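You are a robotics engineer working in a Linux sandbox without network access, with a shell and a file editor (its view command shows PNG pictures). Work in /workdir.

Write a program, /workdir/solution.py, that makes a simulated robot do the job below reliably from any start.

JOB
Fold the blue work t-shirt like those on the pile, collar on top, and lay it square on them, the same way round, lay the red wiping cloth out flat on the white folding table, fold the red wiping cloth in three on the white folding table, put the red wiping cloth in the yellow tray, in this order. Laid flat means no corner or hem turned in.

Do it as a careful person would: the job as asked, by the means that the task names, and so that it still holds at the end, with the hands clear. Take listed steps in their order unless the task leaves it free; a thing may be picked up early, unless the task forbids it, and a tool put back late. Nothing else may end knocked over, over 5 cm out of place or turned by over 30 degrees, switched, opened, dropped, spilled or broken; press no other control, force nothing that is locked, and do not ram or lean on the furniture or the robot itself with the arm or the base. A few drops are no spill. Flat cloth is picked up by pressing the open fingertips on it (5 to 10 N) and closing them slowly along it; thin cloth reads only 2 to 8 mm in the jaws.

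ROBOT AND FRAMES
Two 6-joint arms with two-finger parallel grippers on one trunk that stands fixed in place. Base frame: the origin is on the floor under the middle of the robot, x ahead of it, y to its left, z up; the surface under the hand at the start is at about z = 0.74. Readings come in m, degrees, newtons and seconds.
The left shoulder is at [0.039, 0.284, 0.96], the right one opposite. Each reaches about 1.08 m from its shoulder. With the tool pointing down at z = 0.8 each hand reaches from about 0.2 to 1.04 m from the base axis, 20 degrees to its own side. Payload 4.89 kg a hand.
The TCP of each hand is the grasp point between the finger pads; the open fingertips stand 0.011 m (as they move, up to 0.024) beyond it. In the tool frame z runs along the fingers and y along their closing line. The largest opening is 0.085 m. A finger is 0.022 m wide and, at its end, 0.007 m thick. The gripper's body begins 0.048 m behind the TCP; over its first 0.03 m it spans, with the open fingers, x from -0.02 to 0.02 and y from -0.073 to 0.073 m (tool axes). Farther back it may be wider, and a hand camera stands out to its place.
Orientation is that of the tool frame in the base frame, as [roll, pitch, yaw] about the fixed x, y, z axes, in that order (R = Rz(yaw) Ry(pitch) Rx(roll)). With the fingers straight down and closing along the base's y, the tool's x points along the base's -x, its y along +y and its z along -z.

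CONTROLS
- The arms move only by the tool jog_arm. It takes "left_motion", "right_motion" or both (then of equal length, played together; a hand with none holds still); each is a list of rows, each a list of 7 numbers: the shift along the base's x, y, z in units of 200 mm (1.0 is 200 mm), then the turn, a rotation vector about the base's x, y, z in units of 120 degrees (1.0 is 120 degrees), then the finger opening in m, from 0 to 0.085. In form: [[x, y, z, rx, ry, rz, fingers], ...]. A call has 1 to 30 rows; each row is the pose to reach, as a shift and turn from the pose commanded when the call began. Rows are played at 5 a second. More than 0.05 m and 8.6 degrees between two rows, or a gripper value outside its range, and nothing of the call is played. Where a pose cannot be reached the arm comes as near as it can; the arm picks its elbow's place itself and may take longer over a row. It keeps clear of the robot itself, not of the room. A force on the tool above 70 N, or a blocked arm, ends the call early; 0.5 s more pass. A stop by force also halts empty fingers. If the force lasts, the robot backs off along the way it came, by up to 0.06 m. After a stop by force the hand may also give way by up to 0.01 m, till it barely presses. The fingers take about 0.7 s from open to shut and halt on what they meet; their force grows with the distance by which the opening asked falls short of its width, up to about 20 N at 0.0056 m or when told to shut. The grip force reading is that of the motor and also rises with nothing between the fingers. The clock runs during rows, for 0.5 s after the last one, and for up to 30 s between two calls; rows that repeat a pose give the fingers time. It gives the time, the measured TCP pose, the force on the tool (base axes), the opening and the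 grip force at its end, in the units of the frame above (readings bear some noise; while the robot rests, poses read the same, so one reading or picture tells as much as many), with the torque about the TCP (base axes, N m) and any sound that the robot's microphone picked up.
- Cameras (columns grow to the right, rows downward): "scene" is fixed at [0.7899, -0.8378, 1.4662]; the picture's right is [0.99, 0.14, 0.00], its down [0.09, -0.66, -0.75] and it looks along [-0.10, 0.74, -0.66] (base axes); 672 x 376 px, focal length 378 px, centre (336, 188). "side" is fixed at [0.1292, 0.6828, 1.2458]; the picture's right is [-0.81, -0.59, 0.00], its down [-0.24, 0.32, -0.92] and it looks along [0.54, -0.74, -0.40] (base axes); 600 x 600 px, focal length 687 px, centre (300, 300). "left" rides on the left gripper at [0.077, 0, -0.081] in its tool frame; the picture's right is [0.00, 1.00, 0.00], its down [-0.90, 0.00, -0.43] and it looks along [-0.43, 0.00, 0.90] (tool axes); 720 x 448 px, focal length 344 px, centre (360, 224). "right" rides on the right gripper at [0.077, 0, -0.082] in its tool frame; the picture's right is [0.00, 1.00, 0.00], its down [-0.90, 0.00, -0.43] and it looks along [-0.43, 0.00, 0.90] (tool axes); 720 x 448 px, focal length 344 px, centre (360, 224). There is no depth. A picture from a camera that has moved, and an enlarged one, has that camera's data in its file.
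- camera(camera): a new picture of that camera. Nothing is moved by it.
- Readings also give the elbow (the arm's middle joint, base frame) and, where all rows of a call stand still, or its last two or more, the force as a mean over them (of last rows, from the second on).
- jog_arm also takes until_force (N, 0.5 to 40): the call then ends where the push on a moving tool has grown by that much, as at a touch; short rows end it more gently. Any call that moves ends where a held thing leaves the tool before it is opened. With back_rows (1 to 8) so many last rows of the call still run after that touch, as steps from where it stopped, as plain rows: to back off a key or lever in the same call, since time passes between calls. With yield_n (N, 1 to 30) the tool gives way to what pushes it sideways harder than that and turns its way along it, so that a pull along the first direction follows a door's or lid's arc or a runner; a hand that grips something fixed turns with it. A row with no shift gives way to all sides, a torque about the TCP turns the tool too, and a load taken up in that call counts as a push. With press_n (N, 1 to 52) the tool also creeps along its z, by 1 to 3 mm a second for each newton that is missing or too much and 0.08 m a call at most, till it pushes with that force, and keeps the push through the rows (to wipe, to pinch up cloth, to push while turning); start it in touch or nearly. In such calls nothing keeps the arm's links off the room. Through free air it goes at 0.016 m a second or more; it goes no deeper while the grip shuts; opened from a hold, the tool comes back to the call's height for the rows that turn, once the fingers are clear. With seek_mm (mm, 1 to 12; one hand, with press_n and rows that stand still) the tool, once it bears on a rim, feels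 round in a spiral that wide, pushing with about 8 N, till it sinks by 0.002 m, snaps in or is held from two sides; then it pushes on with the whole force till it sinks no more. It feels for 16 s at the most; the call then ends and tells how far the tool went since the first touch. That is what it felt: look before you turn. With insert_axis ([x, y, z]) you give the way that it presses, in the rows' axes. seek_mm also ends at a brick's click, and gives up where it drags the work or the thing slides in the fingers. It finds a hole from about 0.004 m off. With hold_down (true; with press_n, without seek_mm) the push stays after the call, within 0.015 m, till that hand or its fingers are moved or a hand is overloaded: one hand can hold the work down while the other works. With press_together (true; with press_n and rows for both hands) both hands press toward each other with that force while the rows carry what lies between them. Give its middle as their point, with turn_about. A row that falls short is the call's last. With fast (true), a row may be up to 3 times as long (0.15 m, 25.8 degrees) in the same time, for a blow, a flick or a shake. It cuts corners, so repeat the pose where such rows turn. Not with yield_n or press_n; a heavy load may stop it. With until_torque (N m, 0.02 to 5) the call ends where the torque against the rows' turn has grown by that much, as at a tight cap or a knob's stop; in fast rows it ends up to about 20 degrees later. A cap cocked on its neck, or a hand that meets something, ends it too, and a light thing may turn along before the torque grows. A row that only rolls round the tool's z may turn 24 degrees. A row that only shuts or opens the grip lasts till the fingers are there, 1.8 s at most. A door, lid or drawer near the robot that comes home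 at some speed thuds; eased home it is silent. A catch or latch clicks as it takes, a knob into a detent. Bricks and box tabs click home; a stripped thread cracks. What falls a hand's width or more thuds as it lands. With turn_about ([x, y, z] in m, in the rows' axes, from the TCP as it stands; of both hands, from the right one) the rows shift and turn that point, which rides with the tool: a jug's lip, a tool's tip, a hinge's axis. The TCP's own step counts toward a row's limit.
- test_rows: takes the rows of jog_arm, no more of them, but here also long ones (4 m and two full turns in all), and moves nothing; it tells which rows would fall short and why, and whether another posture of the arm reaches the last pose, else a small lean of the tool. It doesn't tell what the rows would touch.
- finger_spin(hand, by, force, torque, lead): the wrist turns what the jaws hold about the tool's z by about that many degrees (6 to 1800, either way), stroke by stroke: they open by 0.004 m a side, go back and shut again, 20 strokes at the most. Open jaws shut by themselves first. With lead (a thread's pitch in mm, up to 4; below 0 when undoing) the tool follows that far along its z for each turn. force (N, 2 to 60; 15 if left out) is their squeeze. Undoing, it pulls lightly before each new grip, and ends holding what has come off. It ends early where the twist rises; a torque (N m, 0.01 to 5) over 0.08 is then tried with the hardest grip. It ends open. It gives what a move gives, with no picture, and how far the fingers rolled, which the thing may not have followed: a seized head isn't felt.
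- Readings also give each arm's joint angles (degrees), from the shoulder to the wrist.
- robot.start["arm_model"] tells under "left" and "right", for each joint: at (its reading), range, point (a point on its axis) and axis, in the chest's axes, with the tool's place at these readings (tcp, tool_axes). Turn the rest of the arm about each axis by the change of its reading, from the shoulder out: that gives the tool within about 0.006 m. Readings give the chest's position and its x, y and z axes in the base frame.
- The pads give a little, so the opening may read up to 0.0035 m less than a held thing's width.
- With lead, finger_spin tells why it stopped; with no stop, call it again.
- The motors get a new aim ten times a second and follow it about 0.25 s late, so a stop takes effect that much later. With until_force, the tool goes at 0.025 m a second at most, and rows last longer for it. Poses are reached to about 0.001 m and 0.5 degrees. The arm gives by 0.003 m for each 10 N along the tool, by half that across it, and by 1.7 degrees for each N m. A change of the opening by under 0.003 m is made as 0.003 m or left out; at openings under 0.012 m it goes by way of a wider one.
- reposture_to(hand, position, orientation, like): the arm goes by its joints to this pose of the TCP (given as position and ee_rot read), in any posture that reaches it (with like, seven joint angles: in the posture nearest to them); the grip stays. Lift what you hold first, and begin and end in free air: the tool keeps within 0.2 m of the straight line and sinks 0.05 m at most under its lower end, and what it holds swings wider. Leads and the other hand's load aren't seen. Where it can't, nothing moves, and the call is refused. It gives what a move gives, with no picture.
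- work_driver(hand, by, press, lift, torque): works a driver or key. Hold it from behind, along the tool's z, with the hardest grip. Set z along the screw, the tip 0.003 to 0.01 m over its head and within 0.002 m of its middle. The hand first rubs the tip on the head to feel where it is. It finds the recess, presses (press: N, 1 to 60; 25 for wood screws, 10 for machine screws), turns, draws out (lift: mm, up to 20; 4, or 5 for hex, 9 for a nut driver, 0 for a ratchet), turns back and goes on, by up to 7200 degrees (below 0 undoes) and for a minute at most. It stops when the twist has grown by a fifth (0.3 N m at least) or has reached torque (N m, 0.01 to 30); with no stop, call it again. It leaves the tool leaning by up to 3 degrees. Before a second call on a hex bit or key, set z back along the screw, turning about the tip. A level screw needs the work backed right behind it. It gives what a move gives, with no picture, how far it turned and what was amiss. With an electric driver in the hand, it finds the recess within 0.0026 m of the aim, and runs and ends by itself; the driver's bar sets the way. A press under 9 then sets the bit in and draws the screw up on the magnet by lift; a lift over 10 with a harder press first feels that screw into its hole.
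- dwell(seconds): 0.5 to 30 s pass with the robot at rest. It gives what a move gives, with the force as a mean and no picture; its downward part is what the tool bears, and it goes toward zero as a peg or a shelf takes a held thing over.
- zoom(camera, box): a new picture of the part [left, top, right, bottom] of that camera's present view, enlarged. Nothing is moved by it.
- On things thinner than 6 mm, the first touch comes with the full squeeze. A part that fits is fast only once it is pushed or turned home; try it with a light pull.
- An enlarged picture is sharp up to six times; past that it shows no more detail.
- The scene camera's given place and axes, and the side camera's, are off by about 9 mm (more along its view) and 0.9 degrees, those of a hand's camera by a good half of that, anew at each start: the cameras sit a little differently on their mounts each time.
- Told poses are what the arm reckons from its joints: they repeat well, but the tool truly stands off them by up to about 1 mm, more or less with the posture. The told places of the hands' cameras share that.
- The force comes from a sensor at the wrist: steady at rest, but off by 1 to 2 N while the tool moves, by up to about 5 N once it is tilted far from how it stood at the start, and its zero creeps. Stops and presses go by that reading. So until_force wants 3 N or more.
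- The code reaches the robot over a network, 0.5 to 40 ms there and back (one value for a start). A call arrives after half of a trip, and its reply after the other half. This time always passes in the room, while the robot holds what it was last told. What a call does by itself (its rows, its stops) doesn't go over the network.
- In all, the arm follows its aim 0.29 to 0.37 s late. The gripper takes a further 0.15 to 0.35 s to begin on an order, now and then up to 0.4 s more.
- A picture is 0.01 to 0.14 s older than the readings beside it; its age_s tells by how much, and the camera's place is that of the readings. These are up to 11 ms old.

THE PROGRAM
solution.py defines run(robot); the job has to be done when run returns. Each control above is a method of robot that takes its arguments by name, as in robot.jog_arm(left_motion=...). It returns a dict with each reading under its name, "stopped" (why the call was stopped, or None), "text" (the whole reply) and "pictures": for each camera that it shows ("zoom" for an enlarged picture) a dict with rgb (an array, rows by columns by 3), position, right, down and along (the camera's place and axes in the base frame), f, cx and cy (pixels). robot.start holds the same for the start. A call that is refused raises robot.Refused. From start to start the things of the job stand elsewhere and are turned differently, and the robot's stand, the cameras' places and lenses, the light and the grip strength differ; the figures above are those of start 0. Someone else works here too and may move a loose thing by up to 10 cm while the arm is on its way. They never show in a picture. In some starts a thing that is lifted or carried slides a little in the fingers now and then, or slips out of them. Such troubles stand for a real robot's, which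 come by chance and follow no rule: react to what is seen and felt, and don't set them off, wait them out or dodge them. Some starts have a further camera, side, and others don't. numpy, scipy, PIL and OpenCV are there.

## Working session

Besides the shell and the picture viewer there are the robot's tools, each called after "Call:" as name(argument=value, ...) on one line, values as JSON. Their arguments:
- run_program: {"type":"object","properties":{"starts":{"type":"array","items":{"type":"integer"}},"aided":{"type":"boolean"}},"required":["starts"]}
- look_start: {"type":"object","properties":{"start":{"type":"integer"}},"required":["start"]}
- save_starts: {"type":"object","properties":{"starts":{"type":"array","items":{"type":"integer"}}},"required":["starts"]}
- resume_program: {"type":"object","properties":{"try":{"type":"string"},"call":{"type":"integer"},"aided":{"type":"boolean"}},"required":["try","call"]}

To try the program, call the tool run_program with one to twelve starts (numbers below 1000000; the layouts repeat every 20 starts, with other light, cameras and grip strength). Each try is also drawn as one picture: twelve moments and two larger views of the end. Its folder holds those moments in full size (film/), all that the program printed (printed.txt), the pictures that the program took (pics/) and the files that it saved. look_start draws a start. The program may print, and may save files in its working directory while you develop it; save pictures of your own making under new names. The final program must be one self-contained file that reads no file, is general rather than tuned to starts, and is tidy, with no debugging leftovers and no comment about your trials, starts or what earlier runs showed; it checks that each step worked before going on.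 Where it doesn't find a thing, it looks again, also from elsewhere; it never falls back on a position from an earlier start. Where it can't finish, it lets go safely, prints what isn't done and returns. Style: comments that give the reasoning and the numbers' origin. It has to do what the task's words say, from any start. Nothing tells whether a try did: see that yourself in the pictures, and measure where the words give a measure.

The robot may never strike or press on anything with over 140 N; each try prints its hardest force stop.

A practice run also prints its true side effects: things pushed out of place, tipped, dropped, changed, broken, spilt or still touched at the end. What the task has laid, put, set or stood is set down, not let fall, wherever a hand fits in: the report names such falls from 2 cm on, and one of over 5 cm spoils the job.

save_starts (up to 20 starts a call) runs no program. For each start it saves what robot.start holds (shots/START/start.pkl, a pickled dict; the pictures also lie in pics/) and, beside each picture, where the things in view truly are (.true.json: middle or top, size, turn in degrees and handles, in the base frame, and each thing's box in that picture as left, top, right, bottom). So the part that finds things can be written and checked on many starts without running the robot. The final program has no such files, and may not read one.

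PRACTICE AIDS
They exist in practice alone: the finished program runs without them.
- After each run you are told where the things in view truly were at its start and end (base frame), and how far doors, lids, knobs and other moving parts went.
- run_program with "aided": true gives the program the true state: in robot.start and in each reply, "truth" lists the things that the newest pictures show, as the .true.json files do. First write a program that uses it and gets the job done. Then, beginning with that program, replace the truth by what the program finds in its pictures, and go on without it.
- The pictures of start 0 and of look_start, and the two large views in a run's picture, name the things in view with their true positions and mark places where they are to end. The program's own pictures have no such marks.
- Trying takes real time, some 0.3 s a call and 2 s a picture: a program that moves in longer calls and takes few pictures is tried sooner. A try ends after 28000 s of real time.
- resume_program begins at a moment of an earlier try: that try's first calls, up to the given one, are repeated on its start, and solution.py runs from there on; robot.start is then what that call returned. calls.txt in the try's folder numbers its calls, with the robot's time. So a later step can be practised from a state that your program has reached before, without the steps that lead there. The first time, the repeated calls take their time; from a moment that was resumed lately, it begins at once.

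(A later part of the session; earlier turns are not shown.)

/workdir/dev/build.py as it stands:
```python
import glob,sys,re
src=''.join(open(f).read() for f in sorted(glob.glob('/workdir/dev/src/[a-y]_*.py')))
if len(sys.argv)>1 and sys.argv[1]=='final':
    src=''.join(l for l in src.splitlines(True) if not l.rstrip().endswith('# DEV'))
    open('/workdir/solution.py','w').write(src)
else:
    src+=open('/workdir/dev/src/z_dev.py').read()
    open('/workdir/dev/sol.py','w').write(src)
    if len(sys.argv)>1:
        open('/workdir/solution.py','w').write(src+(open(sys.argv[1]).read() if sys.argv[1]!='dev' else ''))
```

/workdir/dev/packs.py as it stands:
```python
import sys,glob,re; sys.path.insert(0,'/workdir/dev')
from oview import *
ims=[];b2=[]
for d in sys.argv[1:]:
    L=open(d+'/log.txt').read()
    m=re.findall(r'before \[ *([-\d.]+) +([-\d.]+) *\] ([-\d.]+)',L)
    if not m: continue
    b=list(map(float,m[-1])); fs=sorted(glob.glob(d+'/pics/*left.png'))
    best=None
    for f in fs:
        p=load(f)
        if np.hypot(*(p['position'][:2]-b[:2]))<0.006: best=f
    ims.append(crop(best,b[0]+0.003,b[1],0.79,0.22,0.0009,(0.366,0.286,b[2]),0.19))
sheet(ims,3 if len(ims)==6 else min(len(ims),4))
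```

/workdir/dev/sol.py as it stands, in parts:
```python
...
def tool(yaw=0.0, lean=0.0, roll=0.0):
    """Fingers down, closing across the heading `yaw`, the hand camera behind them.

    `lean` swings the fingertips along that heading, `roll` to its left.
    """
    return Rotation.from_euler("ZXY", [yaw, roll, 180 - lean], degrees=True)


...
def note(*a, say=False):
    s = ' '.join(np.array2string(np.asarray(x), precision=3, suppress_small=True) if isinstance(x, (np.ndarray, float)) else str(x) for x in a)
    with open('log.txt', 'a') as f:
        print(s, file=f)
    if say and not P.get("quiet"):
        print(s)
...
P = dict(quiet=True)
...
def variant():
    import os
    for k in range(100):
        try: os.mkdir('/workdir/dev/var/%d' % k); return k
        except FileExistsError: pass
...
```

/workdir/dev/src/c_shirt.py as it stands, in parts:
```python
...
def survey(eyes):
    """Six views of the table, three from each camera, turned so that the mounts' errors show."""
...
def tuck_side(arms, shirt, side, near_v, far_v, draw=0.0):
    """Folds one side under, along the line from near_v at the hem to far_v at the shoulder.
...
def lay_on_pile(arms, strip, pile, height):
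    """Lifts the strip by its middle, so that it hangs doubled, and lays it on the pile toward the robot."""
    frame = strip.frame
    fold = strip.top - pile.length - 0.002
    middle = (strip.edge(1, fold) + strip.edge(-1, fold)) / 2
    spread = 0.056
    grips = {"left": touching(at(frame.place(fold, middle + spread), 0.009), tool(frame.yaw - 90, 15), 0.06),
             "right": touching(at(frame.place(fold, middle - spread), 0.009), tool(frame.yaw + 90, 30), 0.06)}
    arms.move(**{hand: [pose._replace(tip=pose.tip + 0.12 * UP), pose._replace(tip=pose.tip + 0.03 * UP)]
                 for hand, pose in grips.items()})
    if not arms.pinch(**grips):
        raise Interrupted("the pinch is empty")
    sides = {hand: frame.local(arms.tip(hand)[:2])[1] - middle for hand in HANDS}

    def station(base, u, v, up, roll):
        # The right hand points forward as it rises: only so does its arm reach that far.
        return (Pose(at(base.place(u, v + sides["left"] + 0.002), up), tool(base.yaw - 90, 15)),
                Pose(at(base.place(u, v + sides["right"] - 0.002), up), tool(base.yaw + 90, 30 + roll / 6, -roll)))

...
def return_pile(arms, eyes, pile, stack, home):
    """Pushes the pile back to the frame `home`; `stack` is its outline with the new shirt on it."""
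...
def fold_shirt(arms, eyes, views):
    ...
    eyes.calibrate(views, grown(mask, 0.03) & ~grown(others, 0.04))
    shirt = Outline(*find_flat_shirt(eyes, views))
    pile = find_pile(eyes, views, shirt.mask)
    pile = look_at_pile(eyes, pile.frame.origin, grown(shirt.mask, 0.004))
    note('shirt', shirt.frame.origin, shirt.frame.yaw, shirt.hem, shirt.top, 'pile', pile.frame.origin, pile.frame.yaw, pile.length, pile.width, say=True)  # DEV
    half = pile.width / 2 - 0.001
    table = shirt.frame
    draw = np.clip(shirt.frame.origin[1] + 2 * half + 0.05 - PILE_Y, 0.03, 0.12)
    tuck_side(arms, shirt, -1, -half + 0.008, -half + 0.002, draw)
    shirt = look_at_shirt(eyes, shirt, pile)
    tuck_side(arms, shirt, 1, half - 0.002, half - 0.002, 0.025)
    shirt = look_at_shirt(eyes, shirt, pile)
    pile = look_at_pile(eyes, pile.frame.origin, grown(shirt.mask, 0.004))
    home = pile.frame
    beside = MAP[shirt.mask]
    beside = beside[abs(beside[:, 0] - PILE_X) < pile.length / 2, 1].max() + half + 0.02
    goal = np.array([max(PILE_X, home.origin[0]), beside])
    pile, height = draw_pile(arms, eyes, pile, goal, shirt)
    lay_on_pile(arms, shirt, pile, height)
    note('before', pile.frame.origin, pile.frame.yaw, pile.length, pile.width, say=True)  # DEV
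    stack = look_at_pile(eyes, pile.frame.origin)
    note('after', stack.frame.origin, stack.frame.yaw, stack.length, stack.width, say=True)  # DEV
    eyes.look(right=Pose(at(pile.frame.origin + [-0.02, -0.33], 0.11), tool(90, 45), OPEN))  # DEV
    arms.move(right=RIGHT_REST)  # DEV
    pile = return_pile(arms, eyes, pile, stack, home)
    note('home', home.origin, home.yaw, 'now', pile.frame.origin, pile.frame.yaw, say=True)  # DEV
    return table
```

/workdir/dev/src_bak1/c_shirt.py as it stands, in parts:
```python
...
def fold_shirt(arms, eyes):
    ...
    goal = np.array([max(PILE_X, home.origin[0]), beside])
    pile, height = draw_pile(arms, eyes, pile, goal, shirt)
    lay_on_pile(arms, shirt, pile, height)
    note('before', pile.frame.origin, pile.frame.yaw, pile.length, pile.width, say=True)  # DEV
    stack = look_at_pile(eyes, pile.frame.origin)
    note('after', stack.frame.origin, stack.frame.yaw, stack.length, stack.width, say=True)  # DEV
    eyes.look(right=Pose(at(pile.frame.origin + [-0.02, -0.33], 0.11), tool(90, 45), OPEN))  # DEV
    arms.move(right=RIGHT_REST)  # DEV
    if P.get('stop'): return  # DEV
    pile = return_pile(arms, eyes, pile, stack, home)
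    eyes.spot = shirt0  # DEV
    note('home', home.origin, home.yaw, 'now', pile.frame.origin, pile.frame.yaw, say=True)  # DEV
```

View /workdir/dev/m.png

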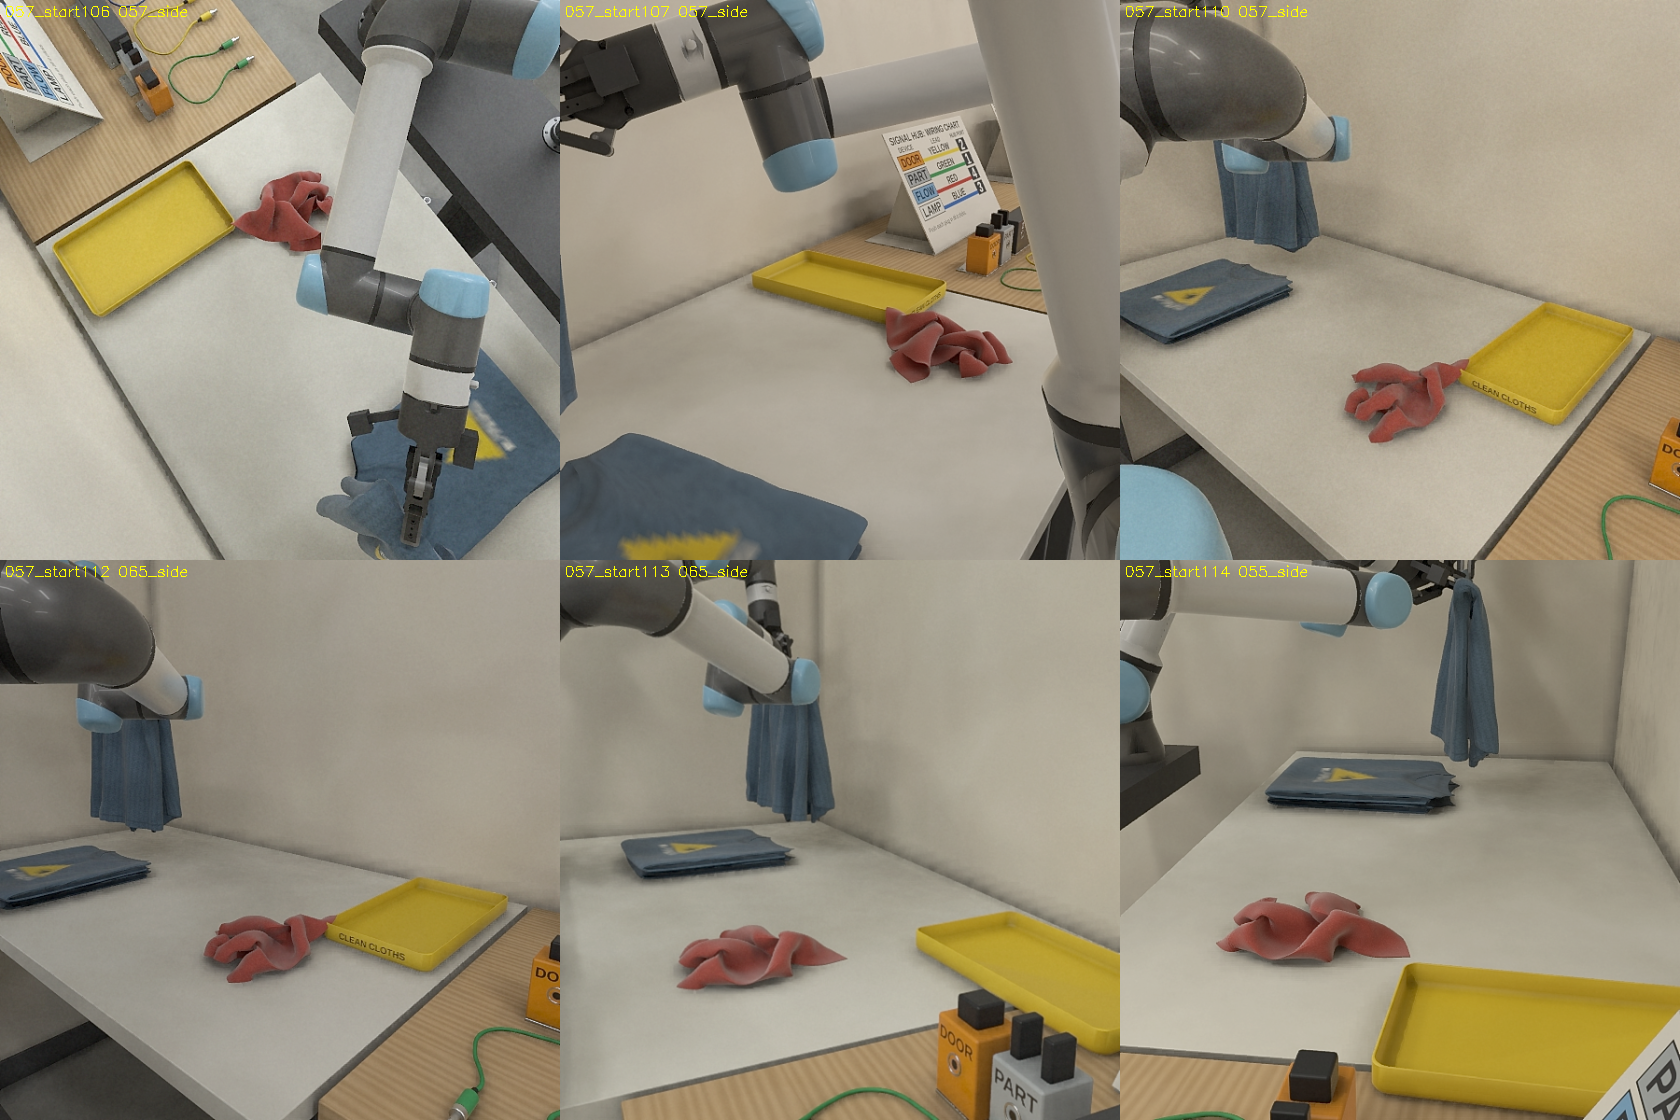

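```bash
cd /workdir; nproc; cp -r dev/src dev/src_bak2
python3 - <<'E'
import re
p='dev/src/c_shirt.py'; s=open(p).read()
s=s.replace("    spread = 0.056\n","    spread = P.get('spread', 0.056)\n")
s=s.replace("tuck_side(arms, shirt, -1, -half + 0.008, -half + 0.002, draw)","tuck_side(arms, shirt, -1, -half + 0.008 + P.get('hem', 0), -half + 0.002 + P.get('sh', 0), draw)")
s=s.replace("tuck_side(arms, shirt, 1, half - 0.002, half - 0.002, 0.025)","tuck_side(arms, shirt, 1, half - 0.002 - P.get('hem', 0), half - 0.002 - P.get('sh', 0), 0.025)")
s=s.replace("    pile = return_pile(arms, eyes, pile, stack, home)\n","    if P.get('stop'): return  # DEV\n    pile = return_pile(arms, eyes, pile, stack, home)\n")
open(p,'w').write(s)
E
cat > dev/e10.py <<'E'

@guarded
def run(arms, eyes):
    k = variant() % 4
    P.update([dict(spread=0.066, sh=0.005, hem=-0.004), dict(spread=0.076, sh=0.009, hem=-0.004),
              dict(spread=0.095, sh=0.014, hem=-0.002), dict(spread=0.118, sh=0.014, hem=0.0)][k], stop=True)
    print(P); note('variant', P)
    fold_shirt(arms, eyes, survey(eyes))
E
rm -rf dev/var/*; python3 dev/build.py dev/e10.py
```

```text
2
```

Call:
run_program(starts=[0,1,2,3,4,5,6,7,8,9,10,11], aided=true)

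```text
start 0: the program ran to its end; ended at 129 s after 57 calls; force stops 0; side effects: tee pile was pushed out of place; picture: runs/059_start0/film.png
truly, at the start (base frame, m): blue work t-shirt middle [0.668, 0.21, 0.742], its own corners (two of the hem, then the upper outer ends) [[0.301, 0.459, 0.742], [0.301, -0.039, 0.742], [0.85, -0.152, 0.741], [0.85, 0.572, 0.741]], the middle of its top edge [0.982, 0.21, 0.742], 100% lying open; red wiping cloth middle [0.533, -0.16, 0.756], its own corners [[0.472, -0.106, 0.741], [0.426, -0.196, 0.741], [0.664, -0.199, 0.741], [0.529, -0.052, 0.741]], 34% lying open; white folding table top [0.655, 0.212, 0.74], turned 90.0 degrees; wiper tray top [0.839, -0.328, 0.744], turned -83.0 degrees; green plug middle [0.411, -0.528, 0.747], turned 90.0 degrees; yellow tray middle [0.839, -0.328, 0.755], turned -83.0 degrees; green lead middle [0.521, -0.56, 0.743]; green plug middle [0.411, -0.592, 0.747], turned 90.0 degrees
truly, at the end (base frame, m): blue work t-shirt middle [0.498, 0.415, 0.791], its own corners (two of the hem, then the upper outer ends) [[0.651, 0.537, 0.79], [0.646, 0.381, 0.794], [0.573, 0.419, 0.784], [0.582, 0.389, 0.795]], the middle of its top edge [0.677, 0.429, 0.781], 29% lying open; red wiping cloth middle [0.533, -0.16, 0.756], its own corners [[0.472, -0.106, 0.741], [0.426, -0.196, 0.741], [0.664, -0.199, 0.741], [0.529, -0.052, 0.741]], 34% lying open; white folding table top [0.655, 0.212, 0.74], turned 90.0 degrees; wiper tray top [0.839, -0.328, 0.744], turned -83.0 degrees; green plug middle [0.411, -0.528, 0.747], turned 90.0 degrees; green plug middle [0.411, -0.592, 0.747], turned 90.0 degrees; green lead middle [0.521, -0.56, 0.743]
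{'quiet': True, 'spread': 0.076, 'sh': 0.009, 'hem': -0.004, 'stop': True}

start 1: the program ran to its end; ended at 123 s after 51 calls; force stops 0; side effects: tee pile was pushed out of place; picture: runs/059_start1/film.png
truly, at the start (base frame, m): blue work t-shirt middle [0.618, 0.11, 0.742], its own corners (two of the hem, then the upper outer ends) [[0.251, 0.359, 0.742], [0.251, -0.139, 0.742], [0.8, -0.252, 0.741], [0.8, 0.472, 0.741]], the middle of its top edge [0.932, 0.11, 0.742], 100% lying open; red wiping cloth middle [0.483, -0.26, 0.756], its own corners [[0.422, -0.206, 0.741], [0.376, -0.296, 0.741], [0.614, -0.299, 0.741], [0.479, -0.152, 0.741]], 34% lying open; white folding table top [0.605, 0.112, 0.74], turned 90.0 degrees; wiper tray top [0.688, -0.458, 0.744], turned -86.0 degrees; yellow tray middle [0.688, -0.458, 0.755], turned -86.0 degrees
truly, at the end (base frame, m): blue work t-shirt middle [0.518, 0.371, 0.788], its own corners (two of the hem, then the upper outer ends) [[0.655, 0.523, 0.775], [0.682, 0.244, 0.785], [0.649, 0.335, 0.786], [0.624, 0.393, 0.784]], the middle of its top edge [0.694, 0.394, 0.781], 33% lying open; red wiping cloth middle [0.483, -0.26, 0.756], its own corners [[0.422, -0.206, 0.741], [0.376, -0.296, 0.741], [0.614, -0.299, 0.741], [0.479, -0.152, 0.741]], 34% lying open; white folding table top [0.605, 0.112, 0.74], turned 90.0 degrees; wiper tray top [0.688, -0.458, 0.744], turned -86.0 degrees; green plug middle [0.361, -0.628, 0.747], turned 90.0 degrees; yellow tray middle [0.688, -0.458, 0.755], turned -86.0 degrees
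{'quiet': True, 'spread': 0.118, 'sh': 0.014, 'hem': 0.0, 'stop': True}

start 2: the program ran to its end; ended at 120 s after 50 calls; force stops 0; side effects: tee pile was pushed out of place; picture: runs/059_start2/film.png
truly, at the start (base frame, m): blue work t-shirt middle [0.618, 0.16, 0.742], its own corners (two of the hem, then the upper outer ends) [[0.251, 0.409, 0.742], [0.251, -0.089, 0.742], [0.801, -0.202, 0.741], [0.8, 0.522, 0.741]], the middle of its top edge [0.931, 0.16, 0.742], 100% lying open; red wiping cloth middle [0.482, -0.21, 0.757], its own corners [[0.422, -0.155, 0.741], [0.376, -0.246, 0.741], [0.614, -0.257, 0.773], [0.478, -0.1, 0.741]], 33% lying open; white folding table top [0.605, 0.163, 0.74], turned 90.0 degrees; wiper tray top [0.755, -0.345, 0.744], turned -90.0 degrees; yellow tray middle [0.755, -0.345, 0.755], turned -90.0 degrees; green lead middle [0.471, -0.61, 0.743]
truly, at the end (base frame, m): blue work t-shirt middle [0.5, 0.371, 0.791], its own corners (two of the hem, then the upper outer ends) [[0.641, 0.464, 0.786], [0.656, 0.309, 0.784], [0.587, 0.401, 0.794], [0.588, 0.336, 0.791]], the middle of its top edge [0.676, 0.389, 0.781], 29% lying open; red wiping cloth middle [0.482, -0.21, 0.757], its own corners [[0.422, -0.155, 0.741], [0.376, -0.246, 0.741], [0.614, -0.257, 0.773], [0.478, -0.1, 0.741]], 33% lying open; white folding table top [0.605, 0.163, 0.74], turned 90.0 degrees; wiper tray top [0.755, -0.345, 0.744], turned -90.0 degrees; green plug middle [0.361, -0.578, 0.747], turned 90.0 degrees; green lead middle [0.471, -0.61, 0.743]
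{'quiet': True, 'spread': 0.095, 'sh': 0.014, 'hem': -0.002, 'stop': True}

start 3: the program ran to its end; ended at 126 s after 57 calls; force stops 0; side effects: tee pile was pushed out of place; picture: runs/059_start3/film.png
truly, at the start (base frame, m): blue work t-shirt middle [0.668, 0.26, 0.742], its own corners (two of the hem, then the upper outer ends) [[0.301, 0.509, 0.742], [0.301, 0.011, 0.742], [0.85, -0.102, 0.741], [0.85, 0.622, 0.741]], the middle of its top edge [0.982, 0.26, 0.742], 100% lying open; red wiping cloth middle [0.532, -0.11, 0.757], its own corners [[0.472, -0.055, 0.741], [0.426, -0.146, 0.741], [0.664, -0.157, 0.773], [0.528, 0.0, 0.741]], 33% lying open; white folding table top [0.655, 0.262, 0.74], turned 90.0 degrees; wiper tray top [0.805, -0.245, 0.744], turned -90.0 degrees; yellow tray middle [0.805, -0.245, 0.755], turned -90.0 degrees; green lead middle [0.521, -0.51, 0.743]
truly, at the end (base frame, m): blue work t-shirt middle [0.497, 0.473, 0.791], its own corners (two of the hem, then the upper outer ends) [[0.646, 0.568, 0.786], [0.652, 0.432, 0.787], [0.571, 0.476, 0.785], [0.584, 0.447, 0.796]], the middle of its top edge [0.674, 0.48, 0.781], 28% lying open; red wiping cloth middle [0.532, -0.11, 0.757], its own corners [[0.472, -0.055, 0.741], [0.426, -0.146, 0.741], [0.664, -0.157, 0.773], [0.528, 0.0, 0.741]], 33% lying open; white folding table top [0.655, 0.262, 0.74], turned 90.0 degrees; wiper tray top [0.805, -0.245, 0.744], turned -90.0 degrees; green plug middle [0.411, -0.478, 0.747], turned 90.0 degrees; green plug middle [0.411, -0.542, 0.747], turned 90.0 degrees; green lead middle [0.521, -0.51, 0.743]; yellow plug middle [0.411, -0.638, 0.747], turned 90.0 degrees
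{'quiet': True, 'spread': 0.076, 'sh': 0.009, 'hem': -0.004, 'stop': True}

start 4: the program ran to its end; ended at 135 s after 57 calls; force stops 0; side effects: tee pile was pushed out of place; picture: runs/059_start4/film.png
truly, at the start (base frame, m): blue work t-shirt middle [0.618, 0.16, 0.742], its own corners (two of the hem, then the upper outer ends) [[0.251, 0.409, 0.742], [0.251, -0.089, 0.742], [0.8, -0.202, 0.741], [0.8, 0.522, 0.741]], the middle of its top edge [0.932, 0.16, 0.742], 100% lying open; red wiping cloth middle [0.482, -0.21, 0.757], its own corners [[0.422, -0.155, 0.741], [0.376, -0.246, 0.741], [0.614, -0.257, 0.773], [0.478, -0.1, 0.741]], 33% lying open; white folding table top [0.605, 0.162, 0.74], turned 90.0 degrees; wiper tray top [0.755, -0.345, 0.744], turned -90.0 degrees; yellow tray middle [0.755, -0.345, 0.755], turned -90.0 degrees; green lead middle [0.471, -0.61, 0.743]; green plug middle [0.361, -0.578, 0.747], turned 90.0 degrees
truly, at the end (base frame, m): blue work t-shirt middle [0.502, 0.369, 0.791], its own corners (two of the hem, then the upper outer ends) [[0.648, 0.496, 0.784], [0.66, 0.321, 0.785], [0.581, 0.361, 0.791], [0.597, 0.368, 0.786]], the middle of its top edge [0.678, 0.379, 0.781], 29% lying open; red wiping cloth middle [0.482, -0.21, 0.757], its own corners [[0.422, -0.155, 0.741], [0.376, -0.246, 0.741], [0.614, -0.257, 0.773], [0.478, -0.1, 0.741]], 33% lying open; white folding table top [0.605, 0.162, 0.74], turned 90.0 degrees; wiper tray top [0.755, -0.345, 0.744], turned -90.0 degrees; green plug middle [0.361, -0.578, 0.747], turned 90.0 degrees; green lead middle [0.471, -0.61, 0.743]
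{'quiet': True, 'spread': 0.095, 'sh': 0.014, 'hem': -0.002, 'stop': True}

start 5: the program ran to its end; ended at 93 s after 40 calls; force stops 0; side effects: tee pile was pushed out of place; work tee is still touched; picture: runs/059_start5/film.png
truly, at the start (base frame, m): blue work t-shirt middle [0.618, 0.16, 0.742], its own corners (two of the hem, then the upper outer ends) [[0.251, 0.409, 0.742], [0.251, -0.089, 0.742], [0.8, -0.202, 0.741], [0.8, 0.522, 0.741]], the middle of its top edge [0.932, 0.16, 0.742], 100% lying open; red wiping cloth middle [0.482, -0.21, 0.757], its own corners [[0.422, -0.155, 0.741], [0.376, -0.246, 0.741], [0.614, -0.257, 0.773], [0.478, -0.1, 0.741]], 33% lying open; white folding table top [0.605, 0.162, 0.74], turned 90.0 degrees; wiper tray top [0.755, -0.345, 0.744], turned -90.0 degrees; yellow tray middle [0.755, -0.345, 0.755], turned -90.0 degrees; green lead middle [0.471, -0.61, 0.743]
truly, at the end (base frame, m): blue work t-shirt middle [0.613, 0.079, 0.747], its own corners (two of the hem, then the upper outer ends) [[0.273, 0.139, 0.742], [0.272, 0.043, 0.741], [0.776, 0.175, 0.741], [0.807, 0.04, 0.75]], the middle of its top edge [0.904, 0.099, 0.742], 47% lying open; red wiping cloth middle [0.482, -0.21, 0.757], its own corners [[0.422, -0.155, 0.741], [0.376, -0.246, 0.741], [0.614, -0.257, 0.773], [0.478, -0.1, 0.741]], 33% lying open; white folding table top [0.605, 0.162, 0.74], turned 90.0 degrees; wiper tray top [0.755, -0.345, 0.744], turned -90.0 degrees; folded blue t-shirt middle [0.514, 0.369, 0.769], turned -86.0 degrees; folded blue t-shirt middle [0.519, 0.375, 0.75], turned -89.0 degrees; yellow tray middle [0.755, -0.345, 0.755], turned -90.0 degrees
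{'quiet': True, 'spread': 0.118, 'sh': 0.014, 'hem': 0.0, 'stop': True}
run:1222 | fold_shirt:691 | lay_on_pile:614 Interrupted('the pinch is empty')

start 6: the program ran to its end; ended at 115 s after 50 calls; force stops 0; side effects: tee pile was pushed out of place; picture: runs/059_start6/film.png
truly, at the start (base frame, m): blue work t-shirt middle [0.618, 0.16, 0.742], its own corners (two of the hem, then the upper outer ends) [[0.251, 0.409, 0.742], [0.251, -0.089, 0.742], [0.8, -0.202, 0.741], [0.8, 0.522, 0.741]], the middle of its top edge [0.932, 0.16, 0.742], 100% lying open; red wiping cloth middle [0.481, -0.21, 0.757], its own corners [[0.422, -0.155, 0.741], [0.376, -0.246, 0.741], [0.612, -0.251, 0.773], [0.479, -0.102, 0.741]], 33% lying open; white folding table top [0.605, 0.162, 0.74], turned 90.0 degrees; wiper tray top [0.776, -0.336, 0.744], turned -89.0 degrees; yellow tray middle [0.776, -0.336, 0.755], turned -89.0 degrees
truly, at the end (base frame, m): blue work t-shirt middle [0.489, 0.382, 0.791], its own corners (two of the hem, then the upper outer ends) [[0.633, 0.503, 0.793], [0.643, 0.348, 0.793], [0.561, 0.382, 0.785], [0.569, 0.388, 0.787]], the middle of its top edge [0.667, 0.391, 0.781], 29% lying open; red wiping cloth middle [0.481, -0.21, 0.757], its own corners [[0.422, -0.155, 0.741], [0.376, -0.246, 0.741], [0.612, -0.251, 0.773], [0.479, -0.102, 0.741]], 33% lying open; white folding table top [0.605, 0.162, 0.74], turned 90.0 degrees; wiper tray top [0.776, -0.336, 0.744], turned -89.0 degrees; green plug middle [0.361, -0.578, 0.747], turned 90.0 degrees; green lead middle [0.471, -0.61, 0.743]; green plug middle [0.361, -0.642, 0.747], turned 90.0 degrees
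{'quiet': True, 'spread': 0.076, 'sh': 0.009, 'hem': -0.004, 'stop': True}

start 7: the program ran to its end; ended at 133 s after 57 calls; force stops 0; side effects: tee pile was pushed out of place; picture: runs/059_start7/film.png
truly, at the start (base frame, m): blue work t-shirt middle [0.618, 0.21, 0.742], its own corners (two of the hem, then the upper outer ends) [[0.251, 0.459, 0.742], [0.251, -0.039, 0.742], [0.8, -0.152, 0.741], [0.8, 0.572, 0.741]], the middle of its top edge [0.932, 0.21, 0.742], 100% lying open; red wiping cloth middle [0.482, -0.16, 0.757], its own corners [[0.422, -0.105, 0.741], [0.376, -0.196, 0.741], [0.614, -0.207, 0.773], [0.478, -0.05, 0.741]], 33% lying open; white folding table top [0.605, 0.212, 0.74], turned 90.0 degrees; wiper tray top [0.755, -0.295, 0.744], turned -90.0 degrees; yellow tray middle [0.755, -0.295, 0.755], turned -90.0 degrees; green lead middle [0.471, -0.56, 0.743]; green plug middle [0.361, -0.528, 0.747], turned 90.0 degrees
truly, at the end (base frame, m): blue work t-shirt middle [0.497, 0.409, 0.793], its own corners (two of the hem, then the upper outer ends) [[0.627, 0.474, 0.79], [0.655, 0.394, 0.788], [0.58, 0.416, 0.787], [0.585, 0.397, 0.799]], the middle of its top edge [0.67, 0.448, 0.781], 28% lying open; red wiping cloth middle [0.482, -0.16, 0.757], its own corners [[0.422, -0.105, 0.741], [0.376, -0.196, 0.741], [0.614, -0.207, 0.773], [0.478, -0.05, 0.741]], 33% lying open; white folding table top [0.605, 0.212, 0.74], turned 90.0 degrees; wiper tray top [0.755, -0.295, 0.744], turned -90.0 degrees; green plug middle [0.361, -0.528, 0.747], turned 90.0 degrees; green lead middle [0.471, -0.56, 0.743]; green plug middle [0.361, -0.592, 0.747], turned 90.0 degrees
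{'quiet': True, 'spread': 0.066, 'sh': 0.005, 'hem': -0.004, 'stop': True}

start 8: the program ran to its end; ended at 113 s after 50 calls; force stops 0; side effects: tee pile was pushed out of place; picture: runs/059_start8/film.png
truly, at the start (base frame, m): blue work t-shirt middle [0.618, 0.06, 0.742], its own corners (two of the hem, then the upper outer ends) [[0.251, 0.309, 0.742], [0.251, -0.189, 0.742], [0.801, -0.302, 0.741], [0.8, 0.422, 0.741]], the middle of its top edge [0.931, 0.06, 0.742], 100% lying open; red wiping cloth middle [0.482, -0.31, 0.757], its own corners [[0.422, -0.255, 0.741], [0.376, -0.346, 0.741], [0.614, -0.357, 0.773], [0.478, -0.2, 0.741]], 33% lying open; white folding table top [0.605, 0.063, 0.74], turned 90.0 degrees; wiper tray top [0.755, -0.445, 0.744], turned -90.0 degrees; yellow tray middle [0.755, -0.445, 0.755], turned -90.0 degrees
truly, at the end (base frame, m): blue work t-shirt middle [0.495, 0.355, 0.79], its own corners (two of the hem, then the upper outer ends) [[0.64, 0.467, 0.784], [0.665, 0.238, 0.786], [0.586, 0.338, 0.798], [0.589, 0.394, 0.792]], the middle of its top edge [0.67, 0.367, 0.781], 30% lying open; red wiping cloth middle [0.482, -0.31, 0.757], its own corners [[0.422, -0.255, 0.741], [0.376, -0.346, 0.741], [0.614, -0.357, 0.773], [0.478, -0.2, 0.741]], 33% lying open; white folding table top [0.605, 0.063, 0.74], turned 90.0 degrees; wiper tray top [0.755, -0.445, 0.744], turned -90.0 degrees
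{'quiet': True, 'spread': 0.095, 'sh': 0.014, 'hem': -0.002, 'stop': True}

start 9: the program ran to its end; ended at 134 s after 57 calls; force stops 0; side effects: tee pile was pushed out of place; picture: runs/059_start9/film.png
truly, at the start (base frame, m): blue work t-shirt middle [0.568, 0.11, 0.742], its own corners (two of the hem, then the upper outer ends) [[0.201, 0.359, 0.742], [0.201, -0.139, 0.742], [0.75, -0.252, 0.741], [0.75, 0.472, 0.741]], the middle of its top edge [0.882, 0.11, 0.742], 100% lying open; red wiping cloth middle [0.433, -0.26, 0.756], its own corners [[0.372, -0.206, 0.741], [0.326, -0.296, 0.741], [0.564, -0.299, 0.741], [0.429, -0.152, 0.741]], 34% lying open; white folding table top [0.555, 0.112, 0.74], turned 90.0 degrees; wiper tray top [0.762, -0.474, 0.744], turned 5.0 degrees; yellow tray middle [0.762, -0.474, 0.755], turned 5.0 degrees; green lead middle [0.421, -0.66, 0.743]
truly, at the end (base frame, m): blue work t-shirt middle [0.492, 0.372, 0.792], its own corners (two of the hem, then the upper outer ends) [[0.631, 0.444, 0.789], [0.643, 0.331, 0.786], [0.569, 0.362, 0.784], [0.575, 0.351, 0.802]], the middle of its top edge [0.671, 0.386, 0.781], 28% lying open; red wiping cloth middle [0.433, -0.26, 0.756], its own corners [[0.372, -0.206, 0.741], [0.326, -0.296, 0.741], [0.564, -0.299, 0.741], [0.429, -0.152, 0.741]], 34% lying open; white folding table top [0.555, 0.112, 0.74], turned 90.0 degrees; wiper tray top [0.762, -0.474, 0.744], turned 5.0 degrees
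{'quiet': True, 'spread': 0.066, 'sh': 0.005, 'hem': -0.004, 'stop': True}

start 10: the program ran to its end; ended at 121 s after 50 calls; force stops 0; side effects: tee pile was pushed out of place; picture: runs/059_start10/film.png
truly, at the start (base frame, m): blue work t-shirt middle [0.668, 0.16, 0.742], its own corners (two of the hem, then the upper outer ends) [[0.301, 0.409, 0.742], [0.301, -0.089, 0.742], [0.85, -0.202, 0.741], [0.85, 0.522, 0.741]], the middle of its top edge [0.982, 0.16, 0.742], 100% lying open; red wiping cloth middle [0.532, -0.21, 0.757], its own corners [[0.472, -0.155, 0.741], [0.426, -0.246, 0.741], [0.664, -0.257, 0.773], [0.528, -0.1, 0.741]], 33% lying open; white folding table top [0.655, 0.162, 0.74], turned 90.0 degrees; wiper tray top [0.805, -0.345, 0.744], turned -90.0 degrees; yellow tray middle [0.805, -0.345, 0.755], turned -90.0 degrees; green lead middle [0.521, -0.61, 0.743]; green plug middle [0.411, -0.578, 0.747], turned 90.0 degrees
truly, at the end (base frame, m): blue work t-shirt middle [0.5, 0.38, 0.791], its own corners (two of the hem, then the upper outer ends) [[0.642, 0.49, 0.792], [0.646, 0.34, 0.793], [0.585, 0.4, 0.784], [0.585, 0.348, 0.8]], the middle of its top edge [0.677, 0.399, 0.781], 30% lying open; red wiping cloth middle [0.532, -0.21, 0.757], its own corners [[0.472, -0.155, 0.741], [0.426, -0.246, 0.741], [0.664, -0.257, 0.773], [0.528, -0.1, 0.741]], 33% lying open; white folding table top [0.655, 0.162, 0.74], turned 90.0 degrees; wiper tray top [0.805, -0.345, 0.744], turned -90.0 degrees; green plug middle [0.411, -0.578, 0.747], turned 90.0 degrees
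{'quiet': True, 'spread': 0.066, 'sh': 0.005, 'hem': -0.004, 'stop': True}

start 11: the program ran to its end; ended at 135 s after 57 calls; force stops 0; side effects: tee pile was pushed out of place; picture: runs/059_start11/film.png
truly, at the start (base frame, m): blue work t-shirt middle [0.568, 0.16, 0.742], its own corners (two of the hem, then the upper outer ends) [[0.201, 0.409, 0.742], [0.201, -0.089, 0.742], [0.75, -0.202, 0.741], [0.75, 0.522, 0.741]], the middle of its top edge [0.882, 0.16, 0.742], 100% lying open; red wiping cloth middle [0.433, -0.21, 0.756], its own corners [[0.372, -0.156, 0.741], [0.326, -0.246, 0.741], [0.564, -0.249, 0.741], [0.429, -0.102, 0.741]], 34% lying open; white folding table top [0.555, 0.162, 0.74], turned 90.0 degrees; wiper tray top [0.735, -0.417, 0.744], turned -94.0 degrees; yellow tray middle [0.735, -0.417, 0.755], turned -94.0 degrees
truly, at the end (base frame, m): blue work t-shirt middle [0.518, 0.359, 0.789], its own corners (two of the hem, then the upper outer ends) [[0.636, 0.519, 0.784], [0.689, 0.27, 0.783], [0.66, 0.331, 0.788], [0.616, 0.38, 0.79]], the middle of its top edge [0.69, 0.407, 0.781], 33% lying open; red wiping cloth middle [0.433, -0.21, 0.756], its own corners [[0.372, -0.156, 0.741], [0.326, -0.246, 0.741], [0.564, -0.249, 0.741], [0.429, -0.102, 0.741]], 34% lying open; white folding table top [0.555, 0.162, 0.74], turned 90.0 degrees; wiper tray top [0.735, -0.417, 0.744], turned -94.0 degrees; green plug middle [0.311, -0.578, 0.747], turned 90.0 degrees; green lead middle [0.421, -0.61, 0.743]
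{'quiet': True, 'spread': 0.118, 'sh': 0.014, 'hem': 0.0, 'stop': True}
```

```bash
cd /workdir; python3 dev/build.py; python3 dev/packs.py runs/059_start{7,9,10,0,3,6,2,4,8,1,11}; grep -H "^after\|^before" runs/059_*/log.txt | cut -c6-; tail -4 runs/059_start5/log.txt | cut -c1-250
```

```text
059_start0/log.txt:before [0.516 0.417] 5.25 0.357 0.286
059_start0/log.txt:after [0.51  0.419] 3.75 0.372 0.313
059_start1/log.txt:before [0.511 0.368] 1.75 0.357 0.285
059_start1/log.txt:after [0.522 0.364] 3.75 0.384 0.365
059_start10/log.txt:before [0.513 0.377] 4.25 0.356 0.284
059_start10/log.txt:after [0.509 0.384] 4.5 0.37 0.327
059_start11/log.txt:before [0.513 0.365] 10.25 0.359 0.287
059_start11/log.txt:after [0.523 0.364] 11.25 0.383 0.362
059_start2/log.txt:before [0.509 0.373] 4. 0.356 0.285
059_start2/log.txt:after [0.507 0.365] 5.75 0.375 0.33
059_start3/log.txt:before [0.514 0.475] 4.25 0.359 0.288
059_start3/log.txt:after [0.509 0.475] 3.75 0.373 0.317
059_start4/log.txt:before [0.515 0.365] 5.5 0.358 0.287
059_start4/log.txt:after [0.509 0.372] 4.5 0.375 0.335
059_start6/log.txt:before [0.507 0.382] 5.5 0.356 0.284
059_start6/log.txt:after [0.498 0.386] 4.5 0.371 0.32
059_start7/log.txt:before [0.515 0.411] 9.75 0.358 0.288
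059_start7/log.txt:after [0.508 0.408] 9.25 0.372 0.298
059_start8/log.txt:before [0.509 0.36 ] 4. 0.36 0.287
059_start8/log.txt:after [0.502 0.355] 3.5 0.375 0.351
059_start9/log.txt:before [0.512 0.374] 4. 0.359 0.287
059_start9/log.txt:after [0.503 0.375] 4.75 0.374 0.306
 84.2 real   5 rows 14 l [0.582 0.181 0.776] err 0.001 F [0.9, 0.3, 0.4] gap 0.0592 r [ 0.582 -0.05   0.779] err 0.000 F [0.1, 0.8, 0.0] gap 0.0601   
 85.7 real   9 rows  2 l [0.582 0.181 0.746] err 0.000 F [0.8, 0.2, 0.3] gap 0.0592 r [ 0.581 -0.05   0.749] err 0.001 F [0.0, 1.2, 1.1] gap 0.0601   
 92.9 real  84 rows  3 l [0.582 0.181 0.744] err 0.002 F [0.3, -0.1, 6.9] gap 0.0068 r [ 0.581 -0.051  0.745] err 0.004 F [-1.0, -1.4, 8.8] gap 0.0000 {'press_n': 7, 'insert_axis': [0, 0, -1]}  
errors {'left': [0.00277, 0.00465, 0.00683, 0.00775, 0.00432, -0.00433], 'right': [-0.00115, -0.00111, 0.00649, 0.00011, -0.00622, -0.00033]}
```

View /workdir/dev/m.png

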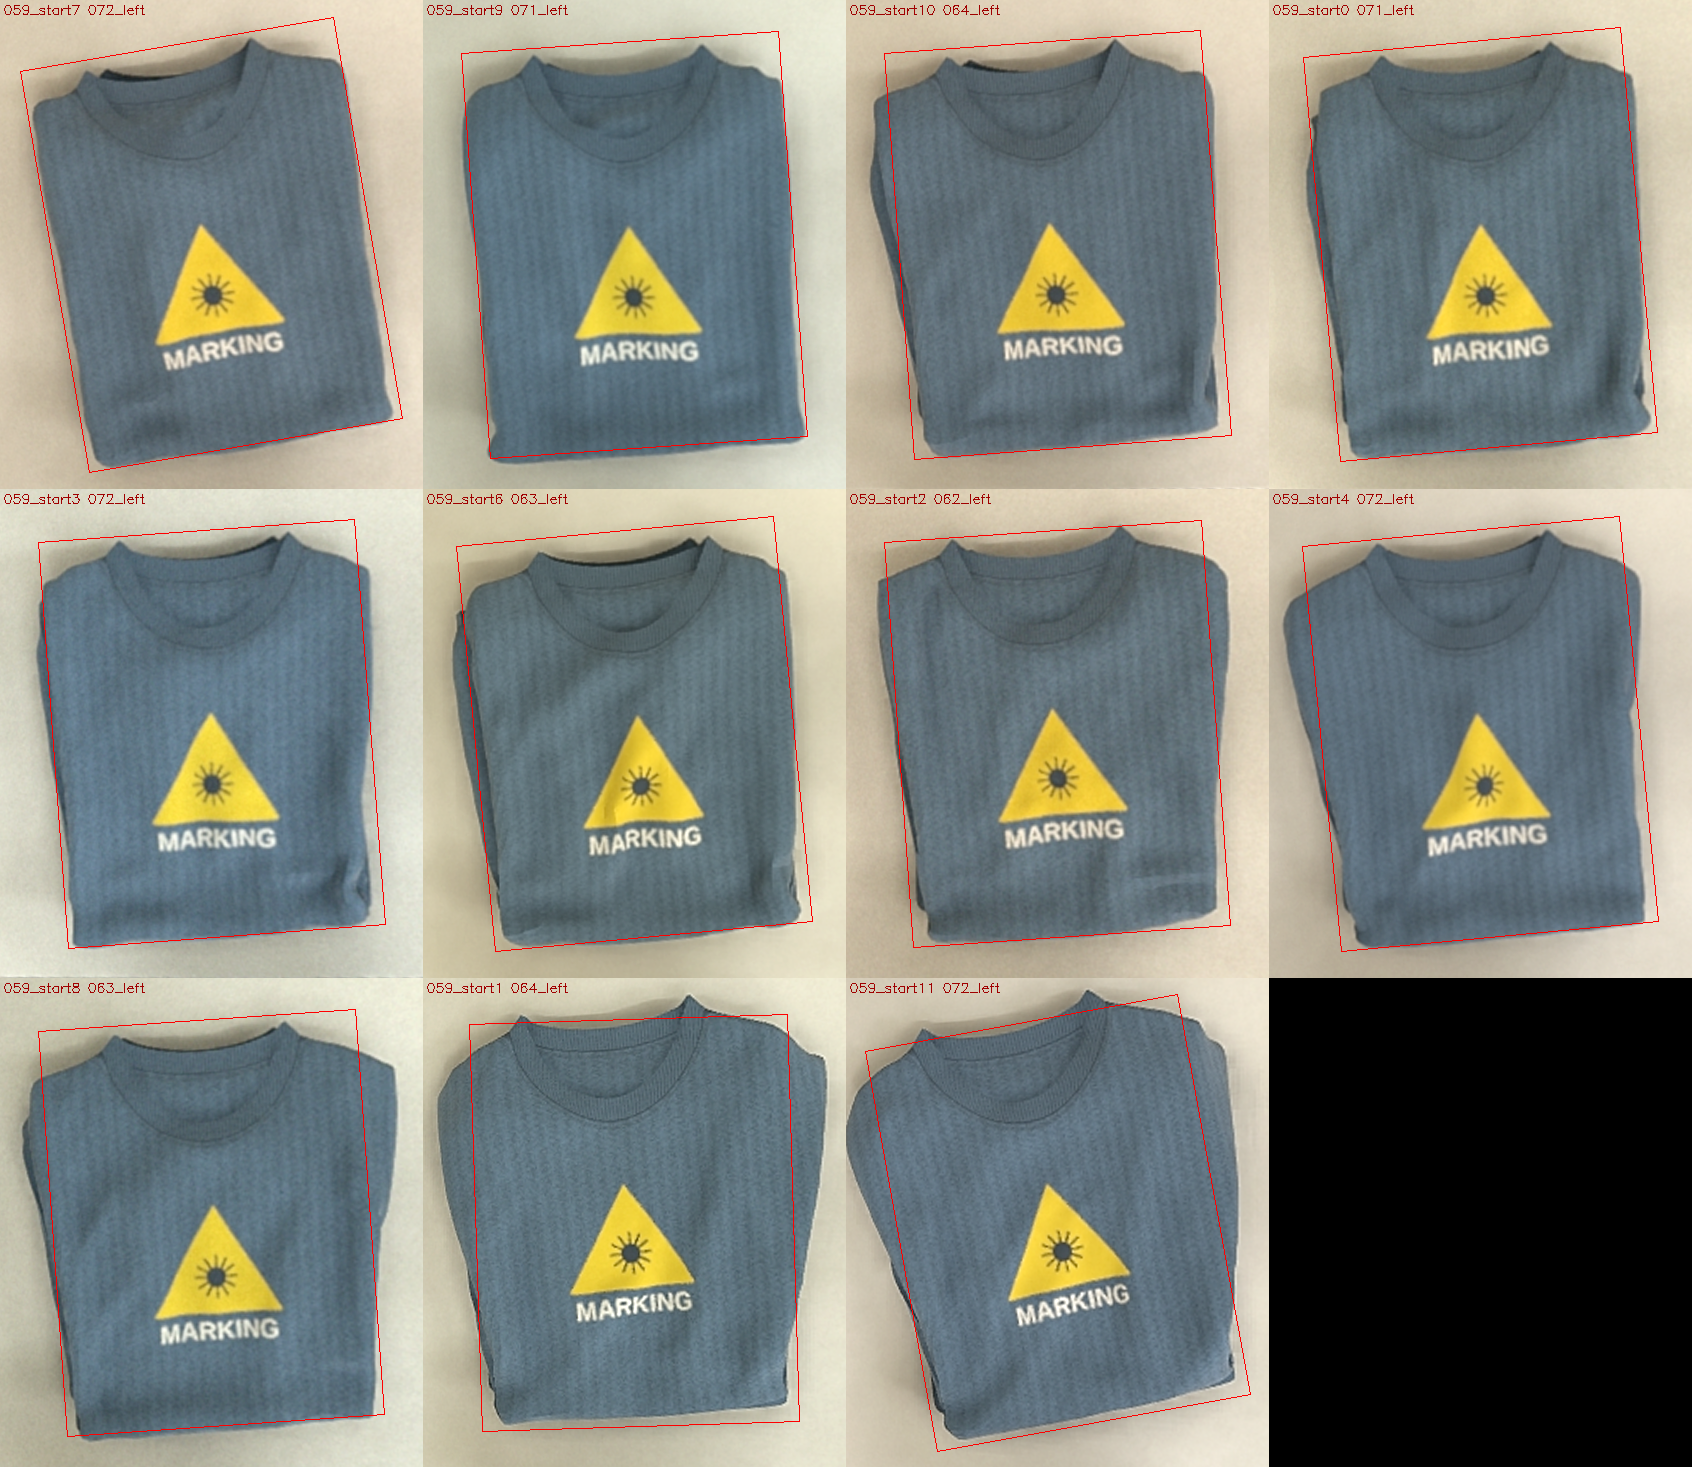

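```bash
cd /workdir
python3 - <<'E'
p='dev/src/c_shirt.py'; s=open(p).read()
s=s.replace("half - 0.002 - P.get('hem', 0)","half - 0.002 - P.get('lhem', 0)")
s=s.replace("tool(base.yaw - 90, 15)),","tool(base.yaw - 90, 15, roll * P.get('lroll', 0))),")
open(p,'w').write(s)
E
cat > dev/e10.py <<'E'

@guarded
def run(arms, eyes):
    k = variant() % 4
    P.update([dict(spread=0.066, sh=0.005, hem=-0.002, lhem=0.008), dict(spread=0.066, sh=0.005, hem=-0.002, lhem=0.004, lroll=1),
              dict(spread=0.070, sh=0.007, hem=-0.002, lhem=0.012), dict(spread=0.070, sh=0.007, hem=-0.002, lhem=0.006, lroll=0.6)][k], stop=True)
    note('variant', k, P)
    fold_shirt(arms, eyes, survey(eyes))
E
cat dev/oview.py
rm -rf dev/var/*; python3 dev/build.py dev/e10.py
```

```text
"""oview.py z half res cols file:cx:cy ...   calibrated ortho crops"""
import sys,re,os; sys.path.insert(0,'/workdir/dev')
from ortho import load
import numpy as np,cv2
from scipy.spatial.transform import Rotation
def errs(f):
    d=os.path.dirname(os.path.dirname(f))
    try: return eval([l for l in open(d+'/log.txt') if l.startswith('errors')][-1][7:])
    except Exception: return {'left':[0]*6,'right':[0]*6}
def crop(f,cx,cy,z,half,res,box=None,hy=None):
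    p=load(f); e=np.array(errs(f).get(f[:-4].split('_')[-1],[0]*6))
    A=np.array([p['right'],p['down'],p['along']]); pos=p['position']+e[:3]@A; A=Rotation.from_rotvec(e[3:]).as_matrix()@A
    hy=hy or half
    X,Y=np.meshgrid(np.arange(cx+half,cx-half+1e-9,-res),np.arange(cy+hy,cy-hy+1e-9,-res),indexing='ij')
    D=(np.dstack([X,Y,np.full_like(X,z)])-pos)@A.T
    u=p['cx']-.5+p['f']*D[...,0]/D[...,2]; v=p['cy']-.5+p['f']*D[...,1]/D[...,2]
    im=cv2.remap(p['rgb'],u.astype('f4'),v.astype('f4'),cv2.INTER_CUBIC)[...,::-1]
    im=np.clip(im*(225/np.percentile(im,97)),0,255); im=(255*(im/255.)**0.85).astype(np.uint8).copy()
    if box:
        L,W,yaw=box; c,s=np.cos(np.radians(yaw)),np.sin(np.radians(yaw))
        pts=[((hy-(a*L/2*s+b*W/2*c))/res,(half-(a*L/2*c-b*W/2*s))/res) for a,b in((1,1),(1,-1),(-1,-1),(-1,1))]
        cv2.polylines(im,[np.round(pts).astype(np.int32)],True,(0,0,255),1)
    cv2.putText(im,f.split('/')[-3]+' '+os.path.basename(f)[:-4],(3,14),0,0.45,(0,0,160),1)
    return im
def sheet(ims,cols):
    h=max(i.shape[0] for i in ims); w=max(i.shape[1] for i in ims)
    ims=[np.pad(i,((0,h-i.shape[0]),(0,w-i.shape[1]),(0,0))) for i in ims]
    while len(ims)%cols: ims.append(ims[0]*0)
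    cv2.imwrite('/workdir/dev/m.png',np.vstack([np.hstack(ims[i:i+cols]) for i in range(0,len(ims),cols)]))
```

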